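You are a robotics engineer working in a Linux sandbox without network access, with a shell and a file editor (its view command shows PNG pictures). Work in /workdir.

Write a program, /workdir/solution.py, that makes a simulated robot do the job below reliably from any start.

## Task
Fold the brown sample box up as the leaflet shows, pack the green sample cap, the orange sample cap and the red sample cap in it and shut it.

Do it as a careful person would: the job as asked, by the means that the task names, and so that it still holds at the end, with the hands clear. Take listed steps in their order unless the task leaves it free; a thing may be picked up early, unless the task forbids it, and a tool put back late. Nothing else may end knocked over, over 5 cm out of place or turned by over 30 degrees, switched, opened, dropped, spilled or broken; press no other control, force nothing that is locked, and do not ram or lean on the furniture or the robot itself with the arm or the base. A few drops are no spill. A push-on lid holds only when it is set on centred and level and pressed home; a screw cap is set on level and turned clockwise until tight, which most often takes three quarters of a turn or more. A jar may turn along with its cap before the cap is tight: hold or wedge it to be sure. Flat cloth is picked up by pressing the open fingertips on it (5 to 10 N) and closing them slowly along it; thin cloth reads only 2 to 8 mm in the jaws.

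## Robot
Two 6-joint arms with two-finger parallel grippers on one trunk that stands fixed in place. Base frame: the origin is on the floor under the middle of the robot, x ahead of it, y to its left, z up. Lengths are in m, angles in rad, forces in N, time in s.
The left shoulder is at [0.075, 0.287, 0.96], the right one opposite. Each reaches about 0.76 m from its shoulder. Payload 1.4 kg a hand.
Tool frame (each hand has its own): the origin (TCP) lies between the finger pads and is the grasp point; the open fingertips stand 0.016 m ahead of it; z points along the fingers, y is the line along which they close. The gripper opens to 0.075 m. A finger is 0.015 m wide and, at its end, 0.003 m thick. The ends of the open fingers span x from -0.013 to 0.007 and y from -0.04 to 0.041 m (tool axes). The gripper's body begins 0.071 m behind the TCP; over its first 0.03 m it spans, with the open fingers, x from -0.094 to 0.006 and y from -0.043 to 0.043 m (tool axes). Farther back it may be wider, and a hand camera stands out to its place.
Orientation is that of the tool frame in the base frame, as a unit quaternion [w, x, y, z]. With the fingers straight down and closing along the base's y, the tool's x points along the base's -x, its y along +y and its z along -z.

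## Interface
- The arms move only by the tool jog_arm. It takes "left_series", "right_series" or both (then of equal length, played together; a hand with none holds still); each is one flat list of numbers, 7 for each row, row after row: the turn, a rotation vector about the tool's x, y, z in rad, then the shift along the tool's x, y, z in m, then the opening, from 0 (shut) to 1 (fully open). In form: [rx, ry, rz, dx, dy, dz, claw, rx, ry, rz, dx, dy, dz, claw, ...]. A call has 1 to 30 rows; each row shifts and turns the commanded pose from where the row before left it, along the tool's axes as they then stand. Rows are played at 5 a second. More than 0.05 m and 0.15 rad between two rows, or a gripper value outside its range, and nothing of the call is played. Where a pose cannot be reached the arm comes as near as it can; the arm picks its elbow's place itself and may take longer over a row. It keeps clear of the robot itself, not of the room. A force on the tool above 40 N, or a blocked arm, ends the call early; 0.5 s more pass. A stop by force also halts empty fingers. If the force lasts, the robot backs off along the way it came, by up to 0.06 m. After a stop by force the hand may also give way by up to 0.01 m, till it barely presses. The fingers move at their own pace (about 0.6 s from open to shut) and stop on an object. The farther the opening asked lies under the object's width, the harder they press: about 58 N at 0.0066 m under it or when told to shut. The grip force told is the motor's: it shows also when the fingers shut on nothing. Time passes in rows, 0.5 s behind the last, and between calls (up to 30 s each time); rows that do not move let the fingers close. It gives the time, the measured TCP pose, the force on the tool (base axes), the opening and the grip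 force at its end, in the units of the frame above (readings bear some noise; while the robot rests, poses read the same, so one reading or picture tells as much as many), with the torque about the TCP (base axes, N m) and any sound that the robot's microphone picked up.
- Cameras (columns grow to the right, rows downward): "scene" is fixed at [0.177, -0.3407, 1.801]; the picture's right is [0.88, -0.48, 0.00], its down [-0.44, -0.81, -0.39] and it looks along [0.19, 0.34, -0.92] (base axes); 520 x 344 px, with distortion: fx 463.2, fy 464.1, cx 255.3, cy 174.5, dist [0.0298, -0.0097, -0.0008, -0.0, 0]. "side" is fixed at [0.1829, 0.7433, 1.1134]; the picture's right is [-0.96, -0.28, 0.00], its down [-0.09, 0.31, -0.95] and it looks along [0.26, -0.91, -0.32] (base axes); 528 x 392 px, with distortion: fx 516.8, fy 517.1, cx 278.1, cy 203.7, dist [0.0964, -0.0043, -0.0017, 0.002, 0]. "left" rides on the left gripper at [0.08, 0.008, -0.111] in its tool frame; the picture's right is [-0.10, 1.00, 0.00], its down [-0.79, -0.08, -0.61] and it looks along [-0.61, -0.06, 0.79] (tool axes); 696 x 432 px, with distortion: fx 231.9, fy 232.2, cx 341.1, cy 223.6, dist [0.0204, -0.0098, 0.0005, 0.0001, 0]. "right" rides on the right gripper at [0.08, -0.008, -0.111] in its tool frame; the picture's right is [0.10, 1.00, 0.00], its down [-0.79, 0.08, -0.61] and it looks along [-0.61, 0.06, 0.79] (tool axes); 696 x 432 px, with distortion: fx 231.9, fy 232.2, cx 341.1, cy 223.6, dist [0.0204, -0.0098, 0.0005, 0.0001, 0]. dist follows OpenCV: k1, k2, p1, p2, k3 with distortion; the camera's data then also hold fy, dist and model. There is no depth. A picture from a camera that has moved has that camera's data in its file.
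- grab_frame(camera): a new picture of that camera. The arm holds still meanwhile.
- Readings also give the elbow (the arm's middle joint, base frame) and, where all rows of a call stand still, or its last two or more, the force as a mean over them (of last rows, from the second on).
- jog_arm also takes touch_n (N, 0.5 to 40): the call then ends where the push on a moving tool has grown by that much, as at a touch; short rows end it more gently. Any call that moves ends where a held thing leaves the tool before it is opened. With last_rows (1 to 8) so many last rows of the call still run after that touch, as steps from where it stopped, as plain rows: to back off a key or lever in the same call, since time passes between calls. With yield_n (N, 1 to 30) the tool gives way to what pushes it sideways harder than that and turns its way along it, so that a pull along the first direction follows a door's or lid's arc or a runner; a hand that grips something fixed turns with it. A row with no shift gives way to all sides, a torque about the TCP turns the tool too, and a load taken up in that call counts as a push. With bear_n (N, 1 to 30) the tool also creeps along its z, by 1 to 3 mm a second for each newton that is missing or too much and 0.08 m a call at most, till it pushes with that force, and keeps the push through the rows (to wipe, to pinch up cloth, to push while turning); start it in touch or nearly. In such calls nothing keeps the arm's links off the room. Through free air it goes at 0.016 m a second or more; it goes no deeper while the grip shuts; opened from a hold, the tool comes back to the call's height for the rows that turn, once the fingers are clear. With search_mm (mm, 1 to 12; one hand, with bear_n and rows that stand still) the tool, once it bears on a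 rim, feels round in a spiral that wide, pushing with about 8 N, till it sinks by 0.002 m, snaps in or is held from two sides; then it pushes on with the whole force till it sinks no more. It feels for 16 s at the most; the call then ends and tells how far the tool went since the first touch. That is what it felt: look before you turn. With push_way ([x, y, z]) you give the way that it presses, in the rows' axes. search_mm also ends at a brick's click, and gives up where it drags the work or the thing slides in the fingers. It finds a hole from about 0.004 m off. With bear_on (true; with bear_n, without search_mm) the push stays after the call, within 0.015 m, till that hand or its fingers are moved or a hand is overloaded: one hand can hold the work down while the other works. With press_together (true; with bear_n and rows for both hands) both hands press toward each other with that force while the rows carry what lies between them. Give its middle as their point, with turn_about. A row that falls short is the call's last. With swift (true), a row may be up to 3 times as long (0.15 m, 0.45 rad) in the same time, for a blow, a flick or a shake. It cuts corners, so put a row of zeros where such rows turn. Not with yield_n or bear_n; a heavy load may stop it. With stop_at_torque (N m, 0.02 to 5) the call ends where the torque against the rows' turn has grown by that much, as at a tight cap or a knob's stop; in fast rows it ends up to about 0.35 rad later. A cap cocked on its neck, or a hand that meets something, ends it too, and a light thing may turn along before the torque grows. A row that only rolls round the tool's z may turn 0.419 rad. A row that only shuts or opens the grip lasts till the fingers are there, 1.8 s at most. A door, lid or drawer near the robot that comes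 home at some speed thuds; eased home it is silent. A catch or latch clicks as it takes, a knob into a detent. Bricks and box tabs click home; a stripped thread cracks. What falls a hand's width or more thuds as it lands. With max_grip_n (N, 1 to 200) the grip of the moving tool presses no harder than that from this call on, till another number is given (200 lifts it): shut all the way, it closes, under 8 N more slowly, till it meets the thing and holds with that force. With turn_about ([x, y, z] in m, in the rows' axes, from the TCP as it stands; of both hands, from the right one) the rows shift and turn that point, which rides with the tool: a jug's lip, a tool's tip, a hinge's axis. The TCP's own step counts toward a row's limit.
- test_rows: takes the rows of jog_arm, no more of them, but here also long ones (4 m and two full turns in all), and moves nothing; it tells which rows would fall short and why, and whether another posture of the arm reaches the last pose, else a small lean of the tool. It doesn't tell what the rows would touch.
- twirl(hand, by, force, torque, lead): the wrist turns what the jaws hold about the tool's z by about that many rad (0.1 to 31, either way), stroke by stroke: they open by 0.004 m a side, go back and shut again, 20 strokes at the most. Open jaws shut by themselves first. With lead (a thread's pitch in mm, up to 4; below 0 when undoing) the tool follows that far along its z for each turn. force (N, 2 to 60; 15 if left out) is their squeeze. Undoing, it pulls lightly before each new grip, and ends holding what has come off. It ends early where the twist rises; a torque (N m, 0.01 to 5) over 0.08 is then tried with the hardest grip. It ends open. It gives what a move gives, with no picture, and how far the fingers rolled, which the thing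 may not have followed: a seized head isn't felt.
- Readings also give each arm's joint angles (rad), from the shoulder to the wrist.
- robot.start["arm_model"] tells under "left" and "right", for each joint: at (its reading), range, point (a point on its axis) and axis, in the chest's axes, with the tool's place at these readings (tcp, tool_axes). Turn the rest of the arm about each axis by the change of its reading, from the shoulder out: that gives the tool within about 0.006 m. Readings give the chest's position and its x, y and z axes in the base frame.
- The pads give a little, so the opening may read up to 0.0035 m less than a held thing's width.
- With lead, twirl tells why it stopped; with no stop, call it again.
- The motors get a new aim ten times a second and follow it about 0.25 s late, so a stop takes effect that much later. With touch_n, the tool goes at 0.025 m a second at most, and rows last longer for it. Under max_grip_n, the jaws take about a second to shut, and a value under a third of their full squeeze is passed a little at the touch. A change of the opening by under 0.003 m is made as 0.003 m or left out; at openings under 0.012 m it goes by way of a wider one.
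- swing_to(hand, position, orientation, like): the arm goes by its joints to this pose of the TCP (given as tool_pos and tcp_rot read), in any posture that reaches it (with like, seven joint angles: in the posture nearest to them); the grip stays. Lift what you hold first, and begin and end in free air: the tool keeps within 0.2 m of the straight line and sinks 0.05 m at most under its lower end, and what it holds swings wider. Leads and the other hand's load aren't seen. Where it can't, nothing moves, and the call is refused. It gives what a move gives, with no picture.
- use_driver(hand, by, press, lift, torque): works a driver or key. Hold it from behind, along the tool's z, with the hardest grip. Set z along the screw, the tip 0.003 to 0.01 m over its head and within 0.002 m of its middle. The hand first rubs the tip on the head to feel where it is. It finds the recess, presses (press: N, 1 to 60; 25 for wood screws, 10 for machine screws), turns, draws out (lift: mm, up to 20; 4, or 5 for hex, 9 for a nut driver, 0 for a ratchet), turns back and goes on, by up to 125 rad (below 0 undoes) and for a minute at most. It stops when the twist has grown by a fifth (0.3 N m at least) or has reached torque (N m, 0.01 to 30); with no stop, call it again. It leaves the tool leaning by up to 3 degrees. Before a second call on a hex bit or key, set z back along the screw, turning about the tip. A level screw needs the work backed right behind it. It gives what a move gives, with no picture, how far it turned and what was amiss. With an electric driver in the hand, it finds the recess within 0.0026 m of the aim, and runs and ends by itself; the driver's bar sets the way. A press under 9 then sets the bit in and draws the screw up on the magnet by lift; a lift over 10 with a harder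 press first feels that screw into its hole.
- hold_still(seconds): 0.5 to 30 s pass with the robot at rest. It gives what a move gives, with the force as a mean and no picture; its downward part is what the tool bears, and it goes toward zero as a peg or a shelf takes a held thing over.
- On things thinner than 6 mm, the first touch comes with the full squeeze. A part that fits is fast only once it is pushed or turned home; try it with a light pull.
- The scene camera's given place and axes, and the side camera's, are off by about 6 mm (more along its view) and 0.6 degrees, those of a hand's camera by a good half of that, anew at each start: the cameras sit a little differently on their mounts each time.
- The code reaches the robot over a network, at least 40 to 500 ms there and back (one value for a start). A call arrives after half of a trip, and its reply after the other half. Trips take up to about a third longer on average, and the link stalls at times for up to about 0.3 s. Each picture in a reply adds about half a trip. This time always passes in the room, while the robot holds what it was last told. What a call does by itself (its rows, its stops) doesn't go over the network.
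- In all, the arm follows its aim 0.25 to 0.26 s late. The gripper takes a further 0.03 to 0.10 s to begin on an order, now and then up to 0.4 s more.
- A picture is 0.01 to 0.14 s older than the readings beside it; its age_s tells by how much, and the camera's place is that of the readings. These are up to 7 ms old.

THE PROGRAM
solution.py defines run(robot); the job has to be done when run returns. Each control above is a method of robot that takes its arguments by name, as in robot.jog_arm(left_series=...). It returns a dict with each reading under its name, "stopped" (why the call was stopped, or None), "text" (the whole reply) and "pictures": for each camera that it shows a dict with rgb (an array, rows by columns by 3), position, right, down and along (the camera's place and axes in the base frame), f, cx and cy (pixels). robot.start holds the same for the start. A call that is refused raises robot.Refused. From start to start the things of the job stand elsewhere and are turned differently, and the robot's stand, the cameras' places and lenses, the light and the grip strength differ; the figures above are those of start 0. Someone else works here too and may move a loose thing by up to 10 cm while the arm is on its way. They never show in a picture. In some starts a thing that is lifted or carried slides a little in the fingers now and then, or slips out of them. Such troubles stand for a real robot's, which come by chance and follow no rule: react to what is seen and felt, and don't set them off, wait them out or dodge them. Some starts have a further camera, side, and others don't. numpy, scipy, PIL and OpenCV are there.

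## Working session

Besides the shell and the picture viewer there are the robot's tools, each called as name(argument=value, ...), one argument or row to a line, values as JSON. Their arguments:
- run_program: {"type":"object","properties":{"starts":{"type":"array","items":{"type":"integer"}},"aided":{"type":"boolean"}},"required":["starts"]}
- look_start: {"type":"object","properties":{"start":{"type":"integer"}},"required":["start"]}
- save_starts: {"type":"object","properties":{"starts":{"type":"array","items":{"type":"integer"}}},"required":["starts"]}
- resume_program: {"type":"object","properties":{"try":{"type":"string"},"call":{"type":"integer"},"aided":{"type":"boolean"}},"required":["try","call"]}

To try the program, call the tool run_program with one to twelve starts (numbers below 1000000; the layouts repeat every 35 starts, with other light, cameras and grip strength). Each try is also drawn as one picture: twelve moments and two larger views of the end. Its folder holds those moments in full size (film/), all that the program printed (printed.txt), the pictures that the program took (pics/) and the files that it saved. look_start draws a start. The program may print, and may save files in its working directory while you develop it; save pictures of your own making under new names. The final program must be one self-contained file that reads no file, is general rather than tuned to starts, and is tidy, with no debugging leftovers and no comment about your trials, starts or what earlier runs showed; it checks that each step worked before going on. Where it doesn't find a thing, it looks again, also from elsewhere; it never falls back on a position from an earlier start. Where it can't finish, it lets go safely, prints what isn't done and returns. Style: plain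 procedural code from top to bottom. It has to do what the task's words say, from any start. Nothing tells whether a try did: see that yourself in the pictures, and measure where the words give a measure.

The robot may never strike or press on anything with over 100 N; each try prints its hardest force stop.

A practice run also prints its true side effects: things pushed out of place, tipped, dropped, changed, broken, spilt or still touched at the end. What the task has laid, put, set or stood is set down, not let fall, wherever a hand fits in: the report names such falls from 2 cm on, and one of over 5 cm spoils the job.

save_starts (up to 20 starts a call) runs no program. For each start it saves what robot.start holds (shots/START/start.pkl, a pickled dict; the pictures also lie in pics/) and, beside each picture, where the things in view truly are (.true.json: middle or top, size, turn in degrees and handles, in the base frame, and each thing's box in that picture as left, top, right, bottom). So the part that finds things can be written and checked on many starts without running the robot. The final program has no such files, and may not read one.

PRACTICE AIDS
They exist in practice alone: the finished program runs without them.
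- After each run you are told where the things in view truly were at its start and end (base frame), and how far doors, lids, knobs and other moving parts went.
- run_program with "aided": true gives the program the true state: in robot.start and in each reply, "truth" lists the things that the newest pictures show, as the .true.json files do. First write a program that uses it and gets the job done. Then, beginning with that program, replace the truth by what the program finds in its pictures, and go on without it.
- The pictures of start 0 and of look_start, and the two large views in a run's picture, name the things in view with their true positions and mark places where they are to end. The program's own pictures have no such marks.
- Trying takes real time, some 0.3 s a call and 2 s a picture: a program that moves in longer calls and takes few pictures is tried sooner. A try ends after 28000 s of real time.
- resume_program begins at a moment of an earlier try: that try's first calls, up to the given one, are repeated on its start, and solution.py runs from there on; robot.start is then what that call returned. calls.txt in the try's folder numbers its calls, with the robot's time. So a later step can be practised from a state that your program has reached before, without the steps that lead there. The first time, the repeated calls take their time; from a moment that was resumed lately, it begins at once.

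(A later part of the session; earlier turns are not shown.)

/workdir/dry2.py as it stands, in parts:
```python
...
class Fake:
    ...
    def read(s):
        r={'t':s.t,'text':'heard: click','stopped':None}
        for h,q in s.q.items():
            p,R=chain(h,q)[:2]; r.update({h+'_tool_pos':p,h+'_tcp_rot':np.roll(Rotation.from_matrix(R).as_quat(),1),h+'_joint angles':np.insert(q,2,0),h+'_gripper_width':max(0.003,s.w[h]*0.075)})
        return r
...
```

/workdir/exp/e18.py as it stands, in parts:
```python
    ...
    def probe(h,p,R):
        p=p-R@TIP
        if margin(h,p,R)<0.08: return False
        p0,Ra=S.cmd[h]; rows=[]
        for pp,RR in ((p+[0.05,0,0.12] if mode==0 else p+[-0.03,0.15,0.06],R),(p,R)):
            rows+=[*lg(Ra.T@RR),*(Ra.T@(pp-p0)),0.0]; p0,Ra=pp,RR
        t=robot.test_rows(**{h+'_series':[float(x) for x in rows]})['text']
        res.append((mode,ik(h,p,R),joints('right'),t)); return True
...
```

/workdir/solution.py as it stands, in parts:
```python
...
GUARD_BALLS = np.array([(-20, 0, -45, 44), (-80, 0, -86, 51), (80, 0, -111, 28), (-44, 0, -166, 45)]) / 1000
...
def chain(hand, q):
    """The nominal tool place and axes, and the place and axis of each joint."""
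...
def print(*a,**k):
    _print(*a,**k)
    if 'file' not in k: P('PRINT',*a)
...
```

```bash
cd /workdir; grep -h "^pinch\|^SURVEY" runs/061_start1/out.txt | awk '/^pinch/{p=1} p' | sed -e 's/LS[0-9()]* //; s/RS[0-9()]* //; s/[LR][FB]E[-0-9()]* //g' | sed -n '30,150p' | cut -c1-120
```

```text
SURVEY 0.409 -0.043 163.3 box[2 -6 -0.3]
SURVEY 0.412 0.033 193.8 box[1 -9 -0.2]
SURVEY 0.411 0.036 193.7 box[1 -8 -0.3]
SURVEY 0.408 0.040 195.4 box[3 -8 -0.2]
SURVEY 0.340 0.000 97.6 box[3 3 -0.1]
pinch:6          t602 r[-90 13 1] e[-1 3 -2] w72 F[4 -2 18] LW1 box[2 3 -0.3]
pinch:7          t603 r[-93 13 1] e[-5 3 -2] w61 F[-1 2 16] LW1 box[-1 2 -0.4]
pinch:8          t606 r[-91 11 1] e[-2 1 -2] w42 F[-2 1 15] LW1 box[-2 2 -0.3]
pinch:9          t608 r[-94 12 49] e[-6 2 -4] w75 F[3 -3 0] LW1 box[-2 2 -0.3]
SURVEY 0.341 -0.004 97.5 box[3 2 -0.1]
pinch:6          t620 r[-91 14 1] e[-3 4 -2] w72 F[2 -3 19] box[3 2 -0.2]
pinch:7          t622 r[-93 13 1] e[-4 3 -2] w61 F[-1 1 17] box[-1 2 -0.3]
pinch:8          t624 r[-94 11 0] e[-5 1 -3] w41 F[-4 3 15] box[-0 1 -0.2]
pinch:9          t627 r[-96 12 48] e[-8 2 -5] w75 F[2 -3 -1] box[-0 1 -0.2]
SURVEY 0.342 -0.007 97.5 box[3 2 -0.1]
pinch:6          t640 r[-89 31 2] e[-0 1 -1] w72 F[5 -0 18] box[3 2 -0.2]
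pinch:7          t641 r[-92 32 2] e[-4 2 -1] w61 F[-1 1 16] box[0 2 -0.2]
pinch:8          t644 r[-90 28 0] e[-2 -2 -3] w40 F[-3 2 14] box[-1 2 -0.3]
pinch:9          t646 r[-92 30 48] e[-3 0 -5] w75 F[2 -3 -1] box[-1 2 -0.3]
SURVEY 0.342 -0.011 97.7 box[3 1 -0.7]
pinch:6          t657 r[-88 22 3] e[0 2 0] w71 F[5 -3 20] box[3 1 -0.5]
pinch:7          t658 r[-93 22 2] e[-4 2 -1] w58 F[-1 2 15] box[1 1 -0.4]
pinch:8          t661 r[-95 20 0] e[-7 -0 -3] w41 F[-4 1 14] box[2 1 -0.4]
pinch:9          t663 r[-93 20 47] e[-5 0 -6] w75 F[2 -4 0] box[3 1 -0.5]
SURVEY 0.342 -0.012 97.6 box[4 2 -0.3]
pinch:6          t674 r[-90 2 1] e[-1 2 -2] w72 F[5 0 19] box[3 1 -0.3]
pinch:7          t676 r[-92 2 1] e[-4 2 -2] w59 F[-1 2 16] box[0 1 -0.3]
pinch:8          t678 r[-93 0 -0] e[-4 0 -3] w40 F[-3 2 15] box[1 1 -0.5]
pinch:9          t680 r[-94 -0 48] e[-6 -0 -5] w75 F[2 -5 -0] box[1 1 -0.5]
SURVEY 0.343 -0.014 97.6 box[3 1 -0.5]
pinch:6          t691 r[-89 10 2] e[-0 0 -1] w72 F[4 -1 18] box[3 1 -0.5]
pinch:7          t692 r[-93 10 2] e[-5 -0 -1] w58 F[-2 1 16] box[0 1 -0.4]
pinch:8          t695 r[-97 9 -0] e[-8 -1 -3] w41 F[-5 2 14] WT4 box[1 1 -0.6]
pinch:9          t697 r[-94 11 48] e[-5 1 -5] w75 F[2 -4 -0] WT4 box[3 2 -0.6]
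SURVEY 0.342 -0.014 97.5 WT3 box[3 1 -0.5]
pinch:6          t708 r[-88 31 3] e[0 1 -0] w72 F[4 -1 18] box[3 1 -0.5]
pinch:7          t710 r[-93 31 2] e[-5 1 -1] w58 F[-2 2 16] box[0 1 -0.3]
pinch:8          t712 r[-94 29 0] e[-6 -1 -3] w41 F[-4 1 14] box[1 1 -0.3]
pinch:9          t714 r[-94 30 48] e[-5 0 -5] w75 F[2 -3 -0] box[2 1 -0.4]
SURVEY 0.343 -0.015 97.4 WT4 box[3 1 -0.4]
pinch:6          t725 r[-88 1 3] e[0 1 -0] w72 F[4 -0 18] box[3 1 -0.4]
pinch:7          t726 r[-93 2 1] e[-5 2 -2] w58 F[-2 1 17] box[1 1 -0.4]
pinch:8          t729 r[-94 -0 0] e[-6 -0 -3] w41 F[-3 2 14] box[2 1 -0.4]
pinch:9          t731 r[-92 1 48] e[-4 1 -5] w75 F[3 -4 -0] box[3 2 -0.4]
SURVEY 0.342 -0.015 97.5 WT4 box[3 1 -0.6]
pinch:6          t744 r[-89 22 2] e[-0 2 -1] w72 F[3 1 18] LF0 box[3 1 -0.5]
pinch:7          t746 r[-92 21 2] e[-4 1 -1] w61 F[-1 2 16] LF0 box[-1 1 -0.3]
pinch:8          t748 r[-96 21 0] e[-8 1 -3] w41 F[-3 2 13] WT7 LF0 box[1 1 -0.3]
pinch:9          t751 r[-93 22 49] e[-4 2 -4] w75 F[3 -3 -0] WT7 LF0 box[2 1 -0.5]
SURVEY 0.342 -0.016 97.4 WT8 box[3 1 -0.3]
pinch:6          t763 r[-88 12 2] e[0 2 -1] w71 F[5 -2 19] LF0 box[3 1 -0.4]
pinch:7          t764 r[-92 12 1] e[-3 2 -2] w60 F[-1 1 16] LF0 box[0 1 -0.4]
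pinch:8          t766 r[-99 10 2] e[-10 0 -1] w46 F[-5 -0 16] WT36 IW11 LF0 box[4 1 -0.4]
pinch:9          t769 r[-93 11 52] e[-4 1 -1] w75 F[2 -4 -0] WT12 LF0 box[11 2 -0.4]
SURVEY 0.341 -0.008 97.2 WT12 box[3 2 -0.1]
SURVEY 0.341 -0.008 97.4 WT12 box[3 2 -0.3]
pinch:6          t785 r[-88 9 3] e[1 -1 -0] w72 F[3 -0 18] LF0 box[3 2 -0.4]
pinch:7          t787 r[-92 9 2] e[-3 -1 -1] w56 F[-2 0 15] LF0 box[2 3 -0.6]
pinch:8          t789 r[-99 7 1] e[-10 -3 -2] w41 F[-4 0 15] WT35 IW13 LF0 box[7 3 -0.4]
pinch:9          t791 r[-94 9 50] e[-6 -1 -3] w75 F[2 -4 -1] LF0 box[8 3 -0.5]
SURVEY 0.340 -0.004 97.2 WT14 box[4 2 -0.4]
pinch:6          t805 r[-89 13 2] e[-1 3 -1] w72 F[4 -1 18] LF0 box[4 2 -0.3]
pinch:7          t806 r[-92 13 2] e[-4 3 -1] w57 F[-2 1 16] LF0 box[1 2 -0.3]
pinch:8          t809 r[-101 11 0] e[-13 1 -3] w41 F[-6 1 15] WT38 IW14 LF0 box[5 2 -0.2]
pinch:9          t811 r[-95 12 48] e[-6 2 -5] w75 F[3 -3 -0] LF0 box[6 2 -0.5]
SURVEY 0.339 -0.001 97.2 WT15 box[3 2 -0.4]
pinch:6          t822 r[-89 33 3] e[-0 3 0] w72 F[5 -1 18] LF0 box[3 2 -0.5]
pinch:7          t823 r[-93 33 2] e[-4 3 -1] w56 F[-2 1 16] FW-0 LF0 box[1 2 -0.2]
pinch:8          t826 r[-100 31 1] e[-11 1 -2] w41 F[-5 0 14] FW-0 WT38 IW13 LF0 box[6 2 -0.5]
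pinch:9          t828 r[-94 32 49] e[-5 2 -4] w75 F[3 -3 -1] LF0 box[8 2 -0.8]
SURVEY 0.339 0.004 96.9 WT16 box[3 3 -0.4]
pinch:6          t842 r[-89 23 2] e[-1 3 -1] w72 F[4 1 19] LF0 box[3 2 -0.5]
pinch:7          t843 r[-92 22 2] e[-3 2 -1] w57 F[-2 1 16] FW-0 LF0 box[0 2 -0.4]
pinch:8          t845 r[-102 21 1] e[-13 1 -2] w41 F[-6 0 14] FW-0 WT41 IW12 LF0 box[5 2 -0.3]
pinch:9          t848 r[-94 21 49] e[-5 1 -4] w75 F[2 -4 -1] LF0 box[7 2 -0.3]
SURVEY 0.338 0.007 96.9 WT17 box[3 2 -0.2]
SURVEY 0.340 0.005 97.4 FW46 WT24(18) box[3 3 -0.6]
SURVEY 0.341 0.002 97.4 FW89 WT89 IW92 box[3 3 -0.9]
SURVEY 0.341 0.002 97.2 FW89 WT89 IW92 box[3 3 -0.6]
SURVEY 0.341 0.002 97.3 FW89 WT89 IW92 box[3 3 -0.7]
SURVEY 0.413 -0.040 129.8 FW89 WT89 IW92 box[5 -3 -0.4]
SURVEY 0.456 -0.073 150.5 FW89 WT89 IW92 box[3 -7 -0.4]
pinch:6          t1026 l[171 -68 3] e[1 -5 0] w72 F[-1 2 20] IW90 LF0 box[3 -7 -0.5]
pinch:7          t1027 l[170 -70 3] e[0 -7 0] w61 F[1 -1 18] IW90 LF0 box[3 -11 -0.5]
pinch:8          t1030 l[171 -68 1] e[1 -4 -2] w40 F[4 -2 17] IW90 LF0 RW4 box[2 -12 -0.5]
pinch:9          t1032 l[165 -73 57] e[-5 -10 4] w75 F[-5 0 -1] IW90 LF0 RW4 box[2 -12 -0.5]
SURVEY 0.459 -0.068 150.6 FW89 WT89 IW92 RW3 box[3 -6 -0.8]
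pinch:6          t1046 l[167 -67 3] e[-3 -3 0] w72 F[-0 3 19] IW90 LF0 box[3 -7 -0.6]
pinch:7          t1047 l[167 -69 4] e[-3 -6 1] w62 F[-1 -0 18] IW90 LF0 box[3 -9 -0.9]
pinch:8          t1050 l[168 -73 2] e[-2 -9 -1] w43 F[2 -1 19] IW90 LF0 RW61 box[2 -7 -0.6]
pinch:9          t1052 l[164 -74 58] e[-6 -10 5] w75 F[-5 1 -0] IW90 LF0 RW29 box[1 -6 0.0]
SURVEY 0.460 -0.069 151.3 FW89 WT89 IW92 RW28 box[3 -6 -0.6]
SURVEY 0.464 -0.058 151.4 FW89 WT89 IW92 RW92 box[3 -6 -0.6]
SURVEY 0.454 0.014 187.2 FW89 WT89 IW92 RW91 box[3 -9 -0.2]
SURVEY 0.462 0.068 209.8 FW89 WT89 IW92 RW92 box[1 -10 -0.3]
pinch:6          t1139 r[168 63 1] e[-2 -0 -2] w72 F[0 -3 18] IW90 LF0 box[1 -10 -0.4]
pinch:7          t1140 r[168 68 1] e[-2 4 -2] w63 F[-2 0 18] IW90 LF0 box[1 -7 -0.4]
pinch:8          t1143 r[167 64 -0] e[-3 1 -3] w40 F[2 2 15] IW90 LF0 box[1 -7 0.2]
pinch:9          t1145 r[166 68 51] e[-4 4 -2] w75 F[-5 -2 -2] IW90 LF0 box[1 -7 0.2]
SURVEY 0.464 0.063 209.7 FW89 WT89 IW92 RW92 box[-0 -12 -0.1]
pinch:6          t1159 r[167 64 1] e[-3 0 -2] w72 F[-1 -3 18] IW90 LF0 box[0 -11 -0.1]
pinch:7          t1160 r[167 68 1] e[-3 4 -2] w62 F[1 0 18] IW90 LF0 box[1 -9 0.2]
pinch:8          t1163 r[166 65 1] e[-4 1 -2] w42 F[1 2 16] IW90 LF0 LW7 box[0 -8 0.2]
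pinch:9          t1165 r[164 70 50] e[-6 6 -3] w75 F[-5 -2 -0] IW90 LF0 LW7 box[0 -8 0.2]
SURVEY 0.465 0.060 210.0 FW89 WT89 IW92 LW6 RW92 box[-1 -11 -0.0]
pinch:6          t1179 r[187 64 1] e[-3 1 -2] w72 F[-0 -3 20] IW90 LF0 box[-1 -11 -0.0]
pinch:7          t1180 r[187 67 1] e[-3 4 -2] w62 F[-1 0 18] IW90 LF0 LW8 box[-0 -9 -0.1]
pinch:8          t1183 r[186 66 1] e[-4 3 -2] w42 F[1 3 15] IW90 LF0 LW8 box[-1 -9 -0.1]
pinch:9          t1185 r[184 70 50] e[-6 6 -3] w75 F[-4 -1 -1] IW90 LF0 LW8 box[-1 -9 -0.1]
SURVEY 0.466 0.058 209.8 FW89 WT89 IW92 LW7 RW92 box[-0 -12 0.0]
pinch:6          t1199 r[179 64 1] e[-1 1 -2] w72 F[0 -3 19] IW90 LF0 box[-0 -12 0.1]
pinch:7          t1200 r[179 68 1] e[-1 4 -2] w61 F[-1 0 18] IW90 LF0 box[-0 -9 0.3]
pinch:8          t1203 r[177 72 2] e[-3 9 -1] w44 F[2 3 16] IW90 LF0 LW68 box[-0 -10 -0.2]
pinch:9          t1205 r[177 67 50] e[-3 3 -3] w75 F[-5 -2 -1] IW90 LF0 LW32 box[-2 -12 -1.1]
SURVEY 0.467 0.059 208.9 FW89 WT89 IW92 LW30 RW92 box[-0 -12 -0.1]
SURVEY 0.473 0.048 208.6 FW89 WT89 IW92 LW92 RW91 box[-1 -12 -0.1]
SURVEY 0.344 0.003 97.9 FW89 WT89 IW92 LW92 RW92 box[2 3 -0.8]
pinch:6          t1278 l[200 -6 4] e[3 -1 1] w72 F[-3 -0 21] IW90 LF0 box[2 3 -0.6]
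pinch:7          t1279 l[203 -5 3] e[6 -0 0] w57 F[2 2 17] IW90 LF0 box[5 4 -0.4]
pinch:8          t1282 l[201 -5 -0] e[5 -0 -3] w39 F[3 3 16] IW90 LF0 box[6 3 -0.7]
pinch:9          t1284 l[201 -9 55] e[4 -4 2] w75 F[-2 -2 -2] IW90 LF0 box[6 3 -0.6]
```

```bash
cd /workdir; ./sv.sh 061_start1 061_start17 | cut -c1-1500; cat exp/f1.py; cat d2.sh
```

```text
== 061_start1

0 t0 step finding the things
36 t67 step the sides cap:green cap:orange cap:red | drag: 339,-55,104@78 | drag: 378,-14,173@88 | drag: 407,32,189 ERR[1.0, -7.0, -0.5]@98 | pinch:LS2 ERR[0.0, -7.0, -0.5]@110 | pinch:LS12 ERR[1.0, -8.0, -0.1]@120 | pinch:LS27 ERR[1.0, -8.0, -0.5]@132 | fold:LS90 LFE-16 LBE-15 ERR[0.0, -9.0, -0.3]@146 | carry: 411,-36,166 ERR[1.0, -7.0, -0.2]@157 | pinch:RS4 ERR[1.0, -5.0, -0.6]@169 | pinch:RS20 ERR[0.0, -6.0, -0.5]@181 | fold:RS90 RFE-14 RBE-15 ERR[1.0, -5.0, -0.4]@195
195 t371 step the ears | fold_ear:LFE88 ERR[1.0, -6.0, -0.2]@214 | fold_ear:LBE75(85) ERR[2.0, -6.0, -0.3]@232 | carry: 412,33,194 ERR[1.0, -9.0, -0.2]@243 | fold_ear:RFE88 ERR[1.0, -8.0, -0.3]@262 | fold_ear:RBE87 ERR[3.0, -8.0, -0.2]@281
281 t571 step the front wall | carry: 340,0,98@292 | pinch:@304 | pinch:@315 | pinch:@327 | pinch:@337 | pinch:@347 | pinch:WT3@357 | pinch:RBE88(85)@367 | pinch:@377 | pinch:WT8@389 | pinch:WT12@400 <raise the front wall: couldn't lift the top> | -:@403 | pinch:LFE88(85)@415 | pinch:@427 | pinch:@437 | pinch:@449 | raise_front:LFE88 FW46 WT24(18)@468 <!! 915.4 ['stopped in row 2 (right hand): the held thing left the tool; the commanded pose is now the measured one']> <!! 917.9 ['stopped in row 2 (right hand): the held thing left the tool; the commanded pose is now the measured one']> <!! 926.3 ['heard: click, click']> | roll_front:FW89 WT89 IW92@499
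499 t945 step the wings and the flap <!! 954.9 ["right hand out of reach, approached as far as the arm can: row 3 (row 3: the arm would meet the robot's body; short by > <bring the box into place: a move was cut short (None)> | -:@508 <!! 967.8 ["right hand out of reach, approached as far as the arm can: row 2 (row 2: the arm would meet the robot's body; short by > <bring the box into place: a move was cut short (None)> | -:@515 | carry: 413,-40,130 ERR[5.0, -3.0, -0.4]@526 | carry: 456,-73,150 ERR[3.0, -7.0, -0.4]@537 | pinch:RW3 ERR[3.0, -6.0, -0.8]@549 | pinch:RW28 ERR[3.0, -6.0, -0.6]@561 | fold:RW92 ERR[3.0, -6.0, -0.6]@575 | carry: 454,14,187 ERR[3.0, -9.0, -0.2]@586 | carry: 462,68,210 ERR[1.0, -10.0, -0.3]@597 | pinch: ERR[-0.0, -12.0, -0.1]@609 | pinch:LW6 ERR[-1.0, -11.0, -0.0]@621 | pinch: ERR[-0.0, -12.0, 0.0]@633 | pinch:LW30 ERR[-0.0, -12.0, -0.1]@645 | fold:LW92 ERR[-1.0, -12.0, -0.1]@659 | carry: 344,3,98@670 | pinch:@682 | pinch:@694 | pinch:@706 | pinch:@717 | pinch:LF4@729 | pinch:RS92(90) LF30@741 <!! 1403.7 ['the left forearm leant on something, up to 8 N']> | fold:RFE87(90) LF59@755
755 t1425 step the back wall cap:green <!! 1432.4 ["left hand out of reach, approached as far as the arm can: row 2 (row 2: the arm would meet the robot's body; short by > <green cap: a move was cut short (None)> <!! 1443.3 ["left hand out of reach, approached as far as the arm can: row 1 (row 1: the arm would meet the robot's body; short by > <green cap: a move was cut short (None)> <!! 1454.6 ["left hand out of reach, approached as far as the arm can: row 1 (row 1: the arm would meet the robot's body; short by > <green cap: a move was cut short (None)> <!! 1465.9 ["left hand out of reach, approached as far as the arm can: row 1 (row 1: the arm would meet the robot's body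; short by > <green cap: a move was cut short (None)> <!! 1477.3 ["left hand out of reach, approached as far as the arm can: row 1 (row 1: the arm would meet the robot's body; short by > <green cap: a move was cut short (None)> <!! 1488.7 ["left hand out of reach, approached as far as the arm can: row 1 (row 1: the arm would meet the robot's body; short by > <green cap: a move was cut short (None)> <Stopped: couldn't move the green cap. Not done: the back wall, packing the caps, shutting the lid.>
807 t1499 end
== 061_start17

0 t0 step finding the things
36 t71 step the sides cap:green cap:orange cap:red | drag: 289,-10,351@79 | drag: 335,33,280@89 | drag: 384,4,209@99 | drag: 410,43,194@109 | pinch:@121 | pinch:LS21@133 | fold:LS91 LFE-17 LBE-16@147 | carry: 407,-29,166@158 | pinch:RS3@170 | pinch:RS8@182 | pinch:RS26@192 | fold:RS88 RFE-13 RBE-15@206
206 t411 step the ears | fold_ear:LFE89@225 | fold_ear:LBE66(86)@244 | fold_ear:LBE87@262 | carry: 409,33,194@273 | fold_ear:RFE88@292 | fold_ear:RBE60(85)@311 | fold_ear:RBE79(86)@329
329 t716 step the front wall | carry: 385,-28,99@340 | pinch:@352 | pinch:WT6@364 | pinch:RFE88(86) WT14@374 | pinch:@385 | pinch:@397 | raise_front:RFE88 FW49 WT21(18)@416 <!! 909.8 ['stopped in row 2 (right hand): the held thing left the tool; the commanded pose is now the measured one']> <!! 914.0 ['stopped in row 5 (right hand): the held thing left the tool; the commanded pose is now the measured one']> <!! 937.1 ['heard: click, click']> | roll_front:FW87 WT89(93) IW92(86)@449
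449 t945 step the wings and the flap | carry: 431,-48,130@460 | carry: 462,-70,150@471 | pinch:@483 | pinch:RW5@494 | pinch:RW25@504 | fold:RW90@518 | carry: 463,19,186@529 | carry: 460,71,210@540 | pinch:LW10@552 <!! 1160.1 ['stopped in row 3 (right hand): the force on the tool passed its limit at 40 N (the readings are from after the stop); > <lift the left wing: a move was cut short (stopped in row 3 (right hand): the force on the tool passed its limit at 40 N (the> | pinch:@563 | pinch:LW34@574 | fold:LW90@588 | carry: 347,-33,98@599 | pinch:@610 | pinch:LF5@622 | pinch:LF15@632 | pinch:LF34@644 | fold:LF57@658
658 t1364 step the back wall cap:green | carry_cap:RFE87(90)@673 | lift_lid:RS92(90) BW19@695 | raise_lid:RS92 BW44 lid3@712
712 t1487 step packing the caps cap:orange | carry_cap:RS92(90)@728 cap:green | carry_cap:@744 cap:red | carry_cap:@760
762 t1592 step shutting the lid | close_lid:BW51 lid52@795 | close_lid:BW55 LF56(44) RW91(88)@828 | close_lid:@864 | close_lid:@896 | close_lid:@930 <Stopped: couldn't shut the lid. Not done: shutting the lid.>
930 t1922 end
def run(robot):
    begin(Spy(robot)); DB.truth=truth_of(robot.start.get('truth',[])); P('abs path',os.path.exists('/workdir/NOTES.md'),os.getcwd())
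    try:
        V=calibrate()
        pickle.dump(([{k:x for k,x in vars(v).items() if k not in('logs','warmth','card','light')} for v in V],NOW.box,DB.truth),open('cal.pkl','wb'))
    except Exception: P(traceback.format_exc())
    P('real',time.time()-DB.t0)
#!/bin/bash
cd /workdir; (python3 dry2.py $(seq 0 17) > v/d1.txt 2>&1 &  python3 dry2.py $(seq 18 34) > v/d2.txt 2>&1; wait); cat v/d1.txt v/d2.txt
```

```bash
cd /workdir; grep -n -B4 -A2 "meet the robot" runs/061_start1/out.txt | sed -e 's/LS[0-9()]* //; s/RS[0-9()]* //; s/[LR][FB]E[-0-9()]* //g' | head -42 | cut -c1-260; grep -n "places" runs/061_start1/out.txt | cut -c1-600; sed -n '500,504p;756,762p' runs/061_start1/calls.txt | cut -c1-250
```

```text
546-## state 499 t945 real2251 step the wings and the flap
547-come:3           t951 r[-4 106 84] e[-4 4 2] w30 F[-4 2 -0] l[303 35 172] e[-2 3 2] w0 F[-1 1 -2] IW90 LF0 box[3 3 -0.9]
548-hover:3          t952 r[1 101 53] e[1 -1 1] w30 F[0 -1 2] IW90 LF0 box[3 3 -0.9]
549-hover:4          t954 r[-6 106 52] e[-6 4 -0] w30 F[-3 2 1] IW90 LF0 box[3 3 -0.9]
550:  !! 954.9 ["right hand out of reach, approached as far as the arm can: row 3 (row 3: the arm would meet the robot's body; short by 0.006 m and 0.0 rad)"]
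551-take:3           t955 r[1 103 29] e[0 0 0] w30 F[0 -0 2] IW90 LF0 box[3 3 -0.9]
552-PRINT bring the box into place: a move was cut short (None)
--
556-  measure v89 hits445 share0.97 0.4s FW89 WT89 IW92
557-SURVEY 0.341 0.002 97.2 FW89 WT89 IW92 box[3 3 -0.6]
558-## state 508 t962 real2264 survey
559-come:3           t967 r[-3 105 73] e[-3 3 -9] w30 F[-4 2 -1] l[307 31 178] e[3 -2 8] w0 F[-1 1 -2] IW90 LF0 box[3 3 -0.6]
560:  !! 967.8 ["right hand out of reach, approached as far as the arm can: row 2 (row 2: the arm would meet the robot's body; short by 0.004 m and 0.0 rad)"]
561-hover:3          t968 r[-6 107 47] e[0 0 0] w30 F[0 1 1] IW90 LF0 box[3 3 -0.6]
562-PRINT bring the box into place: a move was cut short (None)
--
828-MOVE CAP green [0.2295 0.4487] -> [ 0.228 -0.1  ]
829-come:3           t1429 l[435 53 92] e[1 -4 3] w75 F[0 -1 1] r[-350 132 168] e[3 2 -2] w0 F[-1 -3 1] IW90 LF57 RW90 box[3 3 -0.7]
830-carry_cap:4      t1431 l[435 54 77] e[2 -4 -2] w75 F[-1 -1 2] IW90 LF57 RW90 box[3 3 -0.7]
831-  cap green 1 [0.226  0.4489] [21.4 -3.3]
832:  !! 1432.4 ["left hand out of reach, approached as far as the arm can: row 2 (row 2: the arm would meet the robot's body; short by 0.014 m and 0.0 rad)"]
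833-carry_cap:9      t1432 l[435 57 64] e[0 0 0] w75 F[-1 -1 2] IW90 LF57 RW90 box[3 3 -0.7]
834-PRINT green cap: a move was cut short (None)
--
836-rise:5           t1435 l[434 56 123] e[-1 -0 -7] w75 F[1 1 -2] IW90 LF57 RW90 box[3 3 -0.7]
837-locate:6         t1438 l[266 28 157] e[-2 7 -13] w75 F[1 4 -1] r[-306 115 169] e[-0 13 -1] w75 F[-1 4 -2] IW90 LF57 RW90 box[3 3 -0.7]
838-  cap green 3 [0.227  0.4612] [22.5  9. ]
839-come:3           t1442 l[447 70 82] e[0 11 -7] w75 F[1 -3 -0] r[-352 140 174] e[1 10 4] w75 F[0 -4 1] IW90 LF57 RW90 box[3 3 -0.7]
840:  !! 1443.3 ["left hand out of reach, approached as far as the arm can: row 1 (row 1: the arm would meet the robot's body; short by 0.019 m and 0.052 rad)"]
841-carry_cap:4      t1443 l[450 64 83] e[0 0 0] w75 F[1 -3 0] IW90 LF57 RW90 box[3 3 -0.7]
842-PRINT green cap: a move was cut short (None)
--
844-leave:2          t1446 r[-353 143 215] e[-0 3 1] w75 F[0 -0 -1] IW90 LF57 RW90 box[3 3 -0.7]
845-locate:6         t1450 l[263 30 160] e[-5 10 -10] w75 F[1 3 -1] r[-308 110 170] e[-2 8 -0] w75 F[-1 -0 2] IW90 LF57 RW90 box[3 3 -0.7]
846-  cap green 3 [0.2283 0.4603] [23.8  8. ]
847-come:3           t1454 l[444 68 84] e[-1 10 -5] w75 F[1 -4 -1] r[-353 134 174] e[-0 4 4] w75 F[0 -4 1] IW90 LF57 RW90 box[3 3 -0.7]
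848:  !! 1454.6 ["left hand out of reach, approached as far as the arm can: row 1 (row 1: the arm would meet the robot's body; short by 0.017 m and 0.035 rad)"]
849-carry_cap:4      t1455 l[447 62 83] e[0 0 0] w75 F[-0 -2 1] IW90 LF57 RW90 box[3 3 -0.7]
850-PRINT green cap: a move was cut short (None)
--
852-leave:2          t1458 r[-354 137 216] e[-0 2 2] w75 F[0 1 -2] IW90 LF57 RW90 box[3 3 -0.7]
853-locate:6         t1461 l[266 28 158] e[-2 8 -12] w75 F[1 3 -1] r[-308 107 170] e[-2 4 -0] w75 F[-1 -0 2] IW90 LF57 RW90 box[3 3 -0.7]
44:places {'pivot': [0.33, -0.001], 'front': [0.34, -0.002, 98.0], 'lid': [0.345, -0.002, 98.0], 'left side': [0.41, -0.035, 166.0], 'left wing': [0.46, -0.07, 150.0], 'right side': [0.41, 0.035, 194.0], 'right wing': [0.46, 0.07, 210.0]} edges [ 0.136  0.644 -0.352] caps {'green': array([0.2599, 0.2707]), 'orange': array([ 0.5279, -0.2076]), 'red': array([ 0.38  , -0.2853])}
500 950.6 s jog_arm
501 952.3 s jog_arm
502 953.6 s jog_arm
503 954.9 s jog_arm
504 956.4 s jog_arm
756 1429.3 s jog_arm
757 1431.0 s jog_arm
758 1431.2 s grab_frame
759 1432.4 s jog_arm
760 1433.9 s jog_arm
761 1435.0 s jog_arm
762 1438.5 s jog_arm
```

```bash
cd /workdir; cat dry2.py; cat ld.py; grep -l "robot's body" runs/*/out.txt; ls exp/p*.py; head -30 exp/p6.py | cut -c1-200
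```

```text
"dry run with an ideal robot: reach and clearances.  dry2.py [-v] layouts"
import sys
exec(open('ld.py').read())
MAPS=pickle.load(open('maps.pkl','rb'))
def spheres(h,q,w):
    p,R,O,A=chain(h,q); L=[(x,y,-90,22) for x in(-75,-44,-13) for y in(-24,24)]+[(88,0,-111,32),(40,0,-115,12),(-44,0,-130,35),(-44,0,-166,40)]
    L+=[(x,s*(w/2+t),z,r) for s in(1,-1) for x,t,z,r in((-2,0,4,8),(-10,0,-18,14),(-22,-4,-48,22))]
    L=np.array(L)/1e3; C=list(p+L[:,:3]@R.T); r=list(L[:,3])
    for t in np.linspace(0,1,6): C.append(O[3]+(O[2]-O[3])*t); r.append(0.04)
    K=np.vstack([p+np.array(((-20,0,-45),(-80,0,-86),(-10,0,-86),(80,0,-111),(-44,0,-120),(-44,0,-166)))/1e3@R.T,O[3]])
    return np.array(C),np.array(r),K
RB=np.array([44,51,35,28,40,45,45])/1e3; RA=np.array([25,23,22,0,54,67,45])/1e3
def body(k): return (np.linalg.norm(np.maximum(np.c_[k[:,0]-0.154,np.abs(k[:,1])-0.373,k[:,2]-0.842],0),axis=1)-RB).min()
def wedge(C,foot,y0,y1,xs):
    "distance to an A-frame: foot x, half width xs, y range, 0.26 high"
    dx=np.abs(C[:,0]-foot-xs); z=C[:,2]-TABLE; n=np.array([0.26,xs])/np.hypot(0.26,xs)
    d=np.where(z>0.26,np.hypot(dx,z-0.26),(dx-xs)*n[0]+z*n[1]); dy=np.maximum(np.maximum(y0-C[:,1],C[:,1]-y1),0)
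    return np.where(dy>0,np.hypot(np.maximum(d,0),dy),d)
def caller():
    f=sys._getframe(1); L=[]
    while f.f_code.co_name!='run':
        if f.f_code.co_name not in ('play','move','go','travel','servo','settle','<lambda>','jog_arm','achieve','act'): L.append(f.f_code.co_name)
        f=f.f_back
    return '<'.join(L[:4])
def step():
    f=sys._getframe(1)
    while f.f_back.f_code.co_name!='run': f=f.f_back
    return f.f_code.co_name
QUE={h:[] for h in HANDS}; _target=target
def target(h,q,aim): QUE[h].append(q); return _target(h,q,aim)
JOINT_PLAY=JOINT_PLAY*0
class Fake:
    class Refused(Exception): pass
    def __init__(s):
        s.q={h:inverse(h,np.array([0.29,SIDE[h]*0.29,0.93]),facing(0)) for h in HANDS}; s.c={h:chain(h,q)[:2] for h,q in s.q.items()}; s.w={h:1 for h in s.q}; s.t=0; s.start=s.read(); s.worst={}; s.qc=dict(s.q); s.pics=0; s.calls=0; s.T={}
    def read(s):
        r={'t':s.t,'text':'heard: click','stopped':None}
        for h,q in s.q.items():
            p,R=chain(h,q)[:2]; r.update({h+'_tool_pos':p,h+'_tcp_rot':np.roll(Rotation.from_matrix(R).as_quat(),1),h+'_joint angles':np.insert(q,2,0),h+'_gripper_width':max(0.003,s.w[h]*0.075)})
        return r
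    def jog_arm(s,**kw):
        rows={h:np.reshape(kw[h+'_series'],(-1,7)) for h in s.q if h+'_series' in kw}; who=caller()
        for i in range(len(next(iter(rows.values())))):
            s.t+=0.2
            for h,r in rows.items():
                p,R=s.c[h]; s.c[h]=(p+R@r[i,3:6],R@rot(r[i,:3])); s.w[h]=r[i,6]; qc=inverse(h,*s.c[h]); s.qc[h]=qc; s.q[h]=QUE[h].pop(0)
            (A,a,_),(B,b,_)=[spheres(h,s.q[h]+sag(h,s.q[h]),s.w[h]*75) for h in s.q]; KA,KB=[spheres(h,s.qc[h],0)[2] for h in s.q]
            m={'arms':min((np.linalg.norm(A[:,None]-B,axis=2)-a[:,None]-b).min(),(np.linalg.norm(KA[:,None]-KB,axis=2)-RA[:,None]-RA).min())-0.012,'plate':min(body(KA),body(KB))}
            C=np.vstack([A,B]); r=np.r_[a,b]; hi=np.r_[0:10,22:32]
            m['table']=(C[hi,2]-TABLE-r[hi]).min()+0.005
            m['leafL']=(wedge(C,s.xe+0.2,s.ye+0.785,2,0.1)-r).min(); m['leafB']=(wedge(C,s.foot,-0.3,0.15,0.1)-r).min()
            if 'cap' not in who: m['caps']=min((np.hypot(np.maximum(np.linalg.norm(C[:,:2]-p,axis=1)-0.029,0),np.maximum(C[:,2]-TABLE-0.026,0))-r).min() for p in NOW.caps.values()) if NOW.caps else 1
            S=[x for x in solids(NOW.box) if x[:,2].max()>TABLE+0.015]
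            if S:
                Pp=np.vstack([np.linspace(x[j],x[(j+1)%len(x)],8) for x in S for j in range(len(x))]); hb=np.r_[0:10,16:32,38:44]
                m['box']=(np.linalg.norm(C[hb,None]-Pp,axis=2)-r[hb,None]).min()
            for k,v in m.items(): s.worst[who,k]=min(s.worst.get((who,k),(1,'')),(v,' '.join(h[0]+str(np.round(ARM[h].aim['at']*100).astype(int)) for h in rows)))
        s.t+=0.8; s.calls+=1; s.T[who.split('<')[-1] if 0 else step()]=s.t; return s.read()
    def hold_still(s,seconds): s.t+=seconds; return s.read()
def one(n):
    global calibrate,map_table,find_cap,take_view,measure,check_cap,is_packed,table_edges
    box,caps,free=MAPS[n]; F=Fake(); NOW.free=free; NOW.caps={}; NOW.box=dict(box)
    xe,foot,ye=_edges(); F.xe,F.foot,F.ye=xe,foot,ye; x,y=np.moveaxis(GRID,-1,0)
    xe=round(xe*20+.2)/20; ye=round(ye*20-.2)/20; F.xe,F.ye=xe,ye; free=(x>xe)&(y>ye)&(y<0.58)&((x<foot)|free); free&=~((y>ye+0.785)&(x>xe+0.2)&(x<xe+0.42)); NOW.free=free
    calibrate=lambda:[0]; map_table=lambda v:0; check_cap=lambda h:0; is_packed=lambda *a:True
    find_cap=lambda v,c: NOW.caps.get(c,np.array(caps[CAPS.index(c)]))
    def take_view(c): F.pics+=1; F.t+=0.5
    def measure(views,guesses,loose,turns,reach):
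        b=dict(NOW.box)
        if len(guesses)>1: b.update(guesses[1])
        for k,r in loose.items():
            if r==(0,44): b[k]+=9
        return SimpleNamespace(box=b,hits=99,share=1)
    moves=[]
    global carry_cap
    def carry_cap(c,g,y): moves.append(f"{c[0]}{np.round(NOW.caps[c]*100).astype(int)}>{np.round(g*100).astype(int)}"); return _cc(c,g,y)
    print(f'{n} {xe:.2f} {foot:.2f} {ye:.2f}',end=' '); run(F)
    print(f't{F.t:.0f}',' '.join(moves[:-3]).replace('[ ','[').replace(' -','-'))
    seen={('box','shut')}; '-v' in sys.argv and print('  ',' '.join(OPT).replace('pinch','p').replace('fold_e','e').replace('fold','f')); OPT.clear()
    for (who,k),(v,w) in sorted(F.worst.items(),key=lambda i:i[1][0]):
        key=(k,who.split('<')[-1])
        if v<(0.03 if '-v' in sys.argv else 0.008) and key not in seen: print(f'      {k} {v*1e3:.0f} {who} {w}'); seen.add(key)
OPT=[]; _fr=first_reachable
def first_reachable(h,o,p):
    r=_fr(h,o,p); t=f"{sys._getframe(1).f_code.co_name[:6]}{h[0]}{np.round(r)}"
    if not OPT or OPT[-1]!=t: OPT.append(t)
    return r
import builtins
def print(*a,**k):
    if a and a[0]!='The box is folded, packed and shut.' and a!=LAST[0]: builtins.print(*a,**k)
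    LAST[0]=a
LAST=[0]
_edges=table_edges; _cc=carry_cap
if __name__=='__main__':
    L=[int(a) for a in sys.argv[1:] if a.isdigit()] or range(35)
    for n in L: one(n)
import glob,sys,pickle,os
src=''.join(open(f).read() for f in sorted(glob.glob('/workdir/src/[a-z]_*.py')))
exec(src); np.set_printoptions(precision=4, suppress=True, linewidth=250)
def mkview(d): return classify(SimpleNamespace(**d))
def overlay(v,box,pose=None,k=2):
    im=cv2.resize(v.rgb[:,:,::-1],None,fx=k,fy=k,interpolation=cv2.INTER_CUBIC).copy(); pose=pose or v.pose
    m=match_edges(v,box,pose,3)
    for s in solids(box):
        px=project(v,s,pose); n=len(px)//2
        cv2.polylines(im,[np.int32((px[:n]+.5)*k*8-4)],True,(255,0,0),1,cv2.LINE_AA,shift=3)
    for p in m.pixels: cv2.circle(im,tuple(np.int32((p+.5)*k*8-4)),8,(0,0,255),-1,shift=3)
    return im
runs/016_start0/out.txt
runs/047_start0/out.txt
runs/055_start0/out.txt
runs/061_start1/out.txt
exp/p1.py
exp/p2.py
exp/p3.py
exp/p4.py
exp/p5.py
exp/p6.py
def flaplid(h,psi=20,v=-10,th0=28,w=30,rg=19,top=78):
    n,R=frame((1,0),psi,-90); k=np.sign(R(0)[:,1]@V(*n)); x=5; pt=lambda w: np.array([x,k*w/2,16])/1e3
    Q=lambda s,z: B(230.5+s,v,z)
    use(h,k*w/2,x)
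    travel({h:(Q(40,60),R(th0-90),w/75)},hold=0,max_grip_n=200); go(h,Q(40,7),step=0.015,hold=3); settle(h,n=2); st('before',h)
    path({h:[(Q(34,4.5),),(Q(rg+2,4.5),)]},step=0.006,hold=2); st('fork',h)
    path({h:[(None,None,None,None,pt(w-14)),(None,None,0,None,pt(-8))]},hold=2,max_grip_n=50); st('grip',h); use(h,0,x)
    def arc(a,f,F=0): return (lidpt(0.82*a,0.18*a,123+rg*np.cos(D(f)),rg*np.sin(D(f)),v)+0.0015*UP,frame((1,0),psi+min(a,50)/3,-90)[1](a+f-90),None,V(*dr(a+90))*F)
    path({h:[arc(0,f) for f in np.linspace(th0+10,100,5)]},hold=1); st('flap',h); S.r=S.robot.hold_still(seconds=5)
    path({h:[arc(0,80),arc(0,58)]},hold=1); leave(h,w=30,up=0.05); st('free',h)
def winglift(h,top=50,p0=42,s=45):
    wp=lambda b: (lidpt(b,0,s,13,97),O(180,p0-0.86*b))
    take(h,*wp(0),w=30)
    servo(h,[wp(b) for b in np.linspace(12,top,4)],hold=1,fmax=6); snap('side','lid')
    S.r=S.robot.hold_still(seconds=6)
    path({h:[wp(b)+(None,0) for b in np.linspace(top,0.4*top,4)[1:]]},hold=1); st('back',h); leave(h,w=30,up=0.05); st('free',h)
def vwp(a,s,w,lean,F=1.3,d=-1.5,Fu=0,psi=2):
    n,R=frame((1,0),psi,-90); b=min(a,90); k=-np.sign(R(0)[:,1]@V(*n))
    return (lidpt(b,a-b,s,d,0),R(-lean),w/75,V(*dr(a+90))*F+V(Fu,0,0),np.array([4,k*(w/2+1.5),16])/1e3)
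def shut(hl='left',hr='right'):
    use(hl,0,4); Ra=vwp(25,80,0,62,psi=20)[1]
    travel({hl:(B(285,0,90),Ra,0)},hold=0,max_grip_n=200); path({hl:[(B(265,0,25),),(B(205,0,18),)]},hold=1,step=0.015); st('behind',hl)
    path({hl:[vwp(a,np.interp(a,[20,75],[90,64]),0,np.interp(a,[30,90],[62,50]),F=1,psi=15-a/7) for a in (20,35,45,60,75,90)]},hold=1,step=0.015); st('A90',hl)
    path({hl:[vwp(92,64,72,45)]},hold=3); st('open',hl); N=1.5
    def step(a,lean):
        nonlocal N
        w=vwp(a,62,72,lean,F=N); path({hl:[w]},hold=1,step=0.012); N=np.clip(N+0.25e3*(w[0]-true(hl)[0])@V(*dr(a+90)),0,4); st(f'A{a} N{N:.1f}',hl)
    for a,l in ((108,40),(124,36),(138,34),(147,33)): step(a,l)
    go(hr,F=0,hold=0); go(hr,B(-115,0,75),hold=0); use(hr,0,3); R=frame((-1,0),32,-90)[1](-3); go(hr,B(-100,0,72),R,hold=0)
    for a in (153,153): step(a,33)
```

```bash
cd /workdir; grep -n "measure v\|fit_arms\|^   left\|^   right" runs/061_start1/out.txt | sed -n '3,6p;$p' | cut -c1-200; ls runs/061_start1/views | tail -32 | tr '\n' ' '; cat > t.py <<'E'
exec(open('ld.py').read())
import glob
for f in sorted(glob.glob('runs/061_start1/views/*.pkl'))[-24:]:
    d=pickle.load(open(f,'rb'))
    if d['camera']=='left':
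        p,R,O,A=chain('left',d['q']); print(f[-7:],round(d['t']),np.round(p,3),np.round(np.degrees(d['q'])),'yaw',np.round(np.degrees(np.arctan2(-R[1,0],-R[0,0]))),np.round(p+GUARD_BALLS[:,:3]@R.T,3).tolist(),np.round(O[2:4],3).tolist())
E
python3 t.py; grep -h -B1 "robot's body" runs/0{16,47,55}_start0/out.txt | cut -c1-250; ls runs/*/probe* probe.pkl; grep -l test_rows exp/*.py runs/*/solution.py | tail
```

```text
37:fit_arms 14 0.97 off [-4.5 -8.8 -2.9] 1.1s
38:   left [ 1.9  1.   0.5 -4.4 -1.8  0.8] [-3.8  1.2  3.2] [-0.2 -1.3] [-1.1  0.5  4.4] [-0.44 -0.05 -0.06]
39:   right [-3.4  1.3  0.6  4.1 -2.   0.5] [ 4.3 -1.  -2. ] [ 0.1 -1.3] [ 0.5 -1.1 -3.4] [-0.29  0.18 -0.08]
92:  measure v21 hits362 share0.98 0.4s 
824:  measure v131 hits511 share0.99 0.4s LS90 RS92(89) LFE88 RFE87(90) LBE75(84) RBE88(84) FW89 WT89 IW92 LF59 LW91 RW92
120.pkl 121.pkl 122.pkl 123.pkl 124.pkl 125.pkl 126.pkl 127.pkl 128.pkl 129.pkl 130.pkl 131.pkl 132.pkl 133.pkl 134.pkl 135.pkl 136.pkl 137.pkl 138.pkl 139.pkl 140.pkl 141.pkl 142.pkl 143.pkl 144.pkl 145.pkl 146.pkl 147.pkl 148.pkl 149.pkl 150.pkl 151.pkl 129.pkl 1391 [0.296 0.219 0.884] [ 14.   2. 124.  47.  86.  15.] yaw 1.0 [[0.311, 0.224, 0.931], [0.367, 0.229, 0.977], [0.205, 0.228, 0.986], [0.323, 0.236, 1.053]] [[0.088, 0.293, 1.224], [0.315, 0.238, 1.127]]
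131.pkl 1425 [0.293 0.226 0.886] [ 13.   1. 124.  48.  87.  14.] yaw 1.0 [[0.309, 0.23, 0.933], [0.365, 0.234, 0.979], [0.203, 0.233, 0.989], [0.321, 0.24, 1.055]] [[0.086, 0.294, 1.224], [0.313, 0.241, 1.129]]
133.pkl 1431 [0.216 0.453 0.833] [ -31.   -1.  142.   43.   93. -105.] yaw -74.0 [[0.225, 0.434, 0.878], [0.245, 0.376, 0.917], [0.202, 0.529, 0.946], [0.241, 0.41, 0.998]] [[0.073, 0.308, 1.224], [0.245, 0.412, 1.072]]
135.pkl 1438 [0.272 0.3   0.916] [  1.   5. 116.  66.  91.   1.] yaw 0.0 [[0.297, 0.299, 0.958], [0.361, 0.298, 0.992], [0.205, 0.297, 1.035], [0.334, 0.296, 1.075]] [[0.101, 0.299, 1.223], [0.343, 0.296, 1.149]]
138.pkl 1450 [0.271 0.297 0.918] [  2.   4. 116.  66.  91.   1.] yaw -0.0 [[0.295, 0.295, 0.961], [0.359, 0.294, 0.995], [0.203, 0.294, 1.037], [0.332, 0.292, 1.078]] [[0.098, 0.299, 1.223], [0.34, 0.292, 1.152]]
141.pkl 1461 [0.272 0.3   0.916] [  1.   4. 116.  66.  91.   1.] yaw 0.0 [[0.296, 0.299, 0.959], [0.36, 0.298, 0.993], [0.204, 0.297, 1.035], [0.333, 0.296, 1.076]] [[0.1, 0.299, 1.223], [0.341, 0.296, 1.15]]
144.pkl 1472 [0.271 0.299 0.917] [  1.   4. 116.  66.  91.   1.] yaw 0.0 [[0.295, 0.298, 0.96], [0.359, 0.298, 0.994], [0.203, 0.296, 1.036], [0.332, 0.296, 1.077]] [[0.098, 0.299, 1.223], [0.34, 0.296, 1.151]]
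147.pkl 1484 [0.271 0.298 0.915] [  1.   4. 117.  65.  91.   1.] yaw 0.0 [[0.296, 0.298, 0.957], [0.36, 0.297, 0.991], [0.204, 0.296, 1.034], [0.333, 0.295, 1.075]] [[0.1, 0.299, 1.223], [0.341, 0.295, 1.149]]
150.pkl 1495 [0.271 0.299 0.918] [  1.   4. 116.  66.  92.   2.] yaw 0.0 [[0.296, 0.297, 0.96], [0.36, 0.297, 0.995], [0.203, 0.295, 1.036], [0.332, 0.294, 1.078]] [[0.099, 0.299, 1.223], [0.34, 0.294, 1.152]]
hold       t89 r[-13.9  -7.5   3.3] e[-3.9  2.5  0.3] r[-0.6  0.4  0.4] w0 F[-2. -2. 19.] LS17 box[0. 0.] 0.0
  !! 92.9 ["left hand out of reach, approached as far as the arm can: row 3 (row 3: the arm would meet the robot's body; short by 0.01 m and 0.0 rad)"]
--
free       t1013 l[245.3  -0.4  73.1] e[-4.7 -0.4  3.1] r[-3.5 -0.6 -1. ] w0 g44 F[-0. -1. -2.] FW90 IW117 LBE83 LFE90 LS89 lid-2 LF90 RFE90 RLW89 RS89 WT62 box[-18.   4.] 5.0 z32 tilt28
  !! 1020.0 ["left hand out of reach, approached as far as the arm can: row 2 (row 2: the arm would meet the robot's body; short by 0.006 m and 0.017 rad)"]
--
F14        t1023 l[16.7  1.1 62.5] e[ 4.7  1.1 -9.4] r[1.9 0.9 0.3] w72 g2 F[-0.  3. 12.] r[-47.9   1.   43.9] e[ 4.1  1.  -3.1] r[ 0.5 -0.1  0.2] w0 g43 F[ 2. -3. -2.] BW84 FW89 IW91 LBE89 LFE90 LLW89 lid75 LF102 RBE89 RFE90 WT88 box[-1. -1.] -0.5
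  !! 1024.2 ["left hand out of reach, approached as far as the arm can: row 1 (row 1: the arm would meet the robot's body; short by 0.017 m and 0.052 rad)"]
probe.pkl
runs/022_start0/probe.pkl
exp/e18.py
exp/e3.py
runs/005_start0/solution.py
runs/005_start17/solution.py
runs/005_start5/solution.py
runs/022_start0/solution.py
```

```bash
cd /workdir; cat exp/e18.py | cut -c1-220; head -c 1500 runs/022_start0/out.txt; python3 -c "
import pickle;d=pickle.load(open('runs/022_start0/probe.pkl','rb'));print(type(d),len(d)); 
for x in (list(d.items()) if isinstance(d,dict) else d)[:3]: print(str(x)[:400])"
```

```text
def run(robot):
    init(robot); rng=np.random.default_rng(0); res=[]
    def probe(h,p,R):
        p=p-R@TIP
        if margin(h,p,R)<0.08: return False
        p0,Ra=S.cmd[h]; rows=[]
        for pp,RR in ((p+[0.05,0,0.12] if mode==0 else p+[-0.03,0.15,0.06],R),(p,R)):
            rows+=[*lg(Ra.T@RR),*(Ra.T@(pp-p0)),0.0]; p0,Ra=pp,RR
        t=robot.test_rows(**{h+'_series':[float(x) for x in rows]})['text']
        res.append((mode,ik(h,p,R),joints('right'),t)); return True
    mode=0; travel({'left':(np.array([0.33,0.25,0.9]),ori(0),0),'right':(np.array([0.33,-0.4,0.9]),ori(0),0)}); sync('left')
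    while len(res)<350:
        probe('left',np.array([rng.uniform(0.17,0.33),rng.uniform(-0.1,0.3),rng.uniform(0.74,0.8)]),ori(rng.uniform(-120,80),rng.uniform(-15,45),rng.uniform(-35,35)))
    mode=1
    for k,R in enumerate((ori(40,15),ori(-20,0,20),ori(100,10,-15))):
        travel({'right':(np.array([0.38,-0.02,0.77]),R,0)})
        while len(res)<350+100*(k+1):
            probe('left',np.array([rng.uniform(0.3,0.48),rng.uniform(0.02,0.18),rng.uniform(0.74,0.8)]),ori(rng.uniform(-120,80),rng.uniform(-10,35),rng.uniform(-30,30)))
    pickle.dump(res,open('probe.pkl','wb')); P(res[0][3]); P(res[1][3])
every row is in reach
every row is in reach
<class 'list'> 650
(0, array([ 0.87412297,  0.46242767,  2.63005147, -0.63170149,  1.21200913,
       -1.19049947]), array([-0.305,  0.253,  1.803,  1.084,  1.571, -0.304]), 'every row is in reach')
(0, array([ 0.93538973,  0.55777082,  1.97100331,  0.02506192,  1.29089831,
       -0.47748623]), array([-0.305,  0.253,  1.803,  1.084,  1.571, -0.304]), 'every row is in reach')
(0, array([ 0.97889011,  0.25370482,  2.66958769, -0.23454252,  1.42728022,
       -0.68891959]), array([-0.305,  0.253,  1.803,  1.084,  1.571, -0.304]), "left hand would fall short: row 2 (row 2: the arm would meet the robot's body; short by 0.015 m and 0.0 rad; no clear posture reaches the last pose from here; it does with the tool turned by [0.035, 0.227, -0.105] rad about the base axes)")
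```

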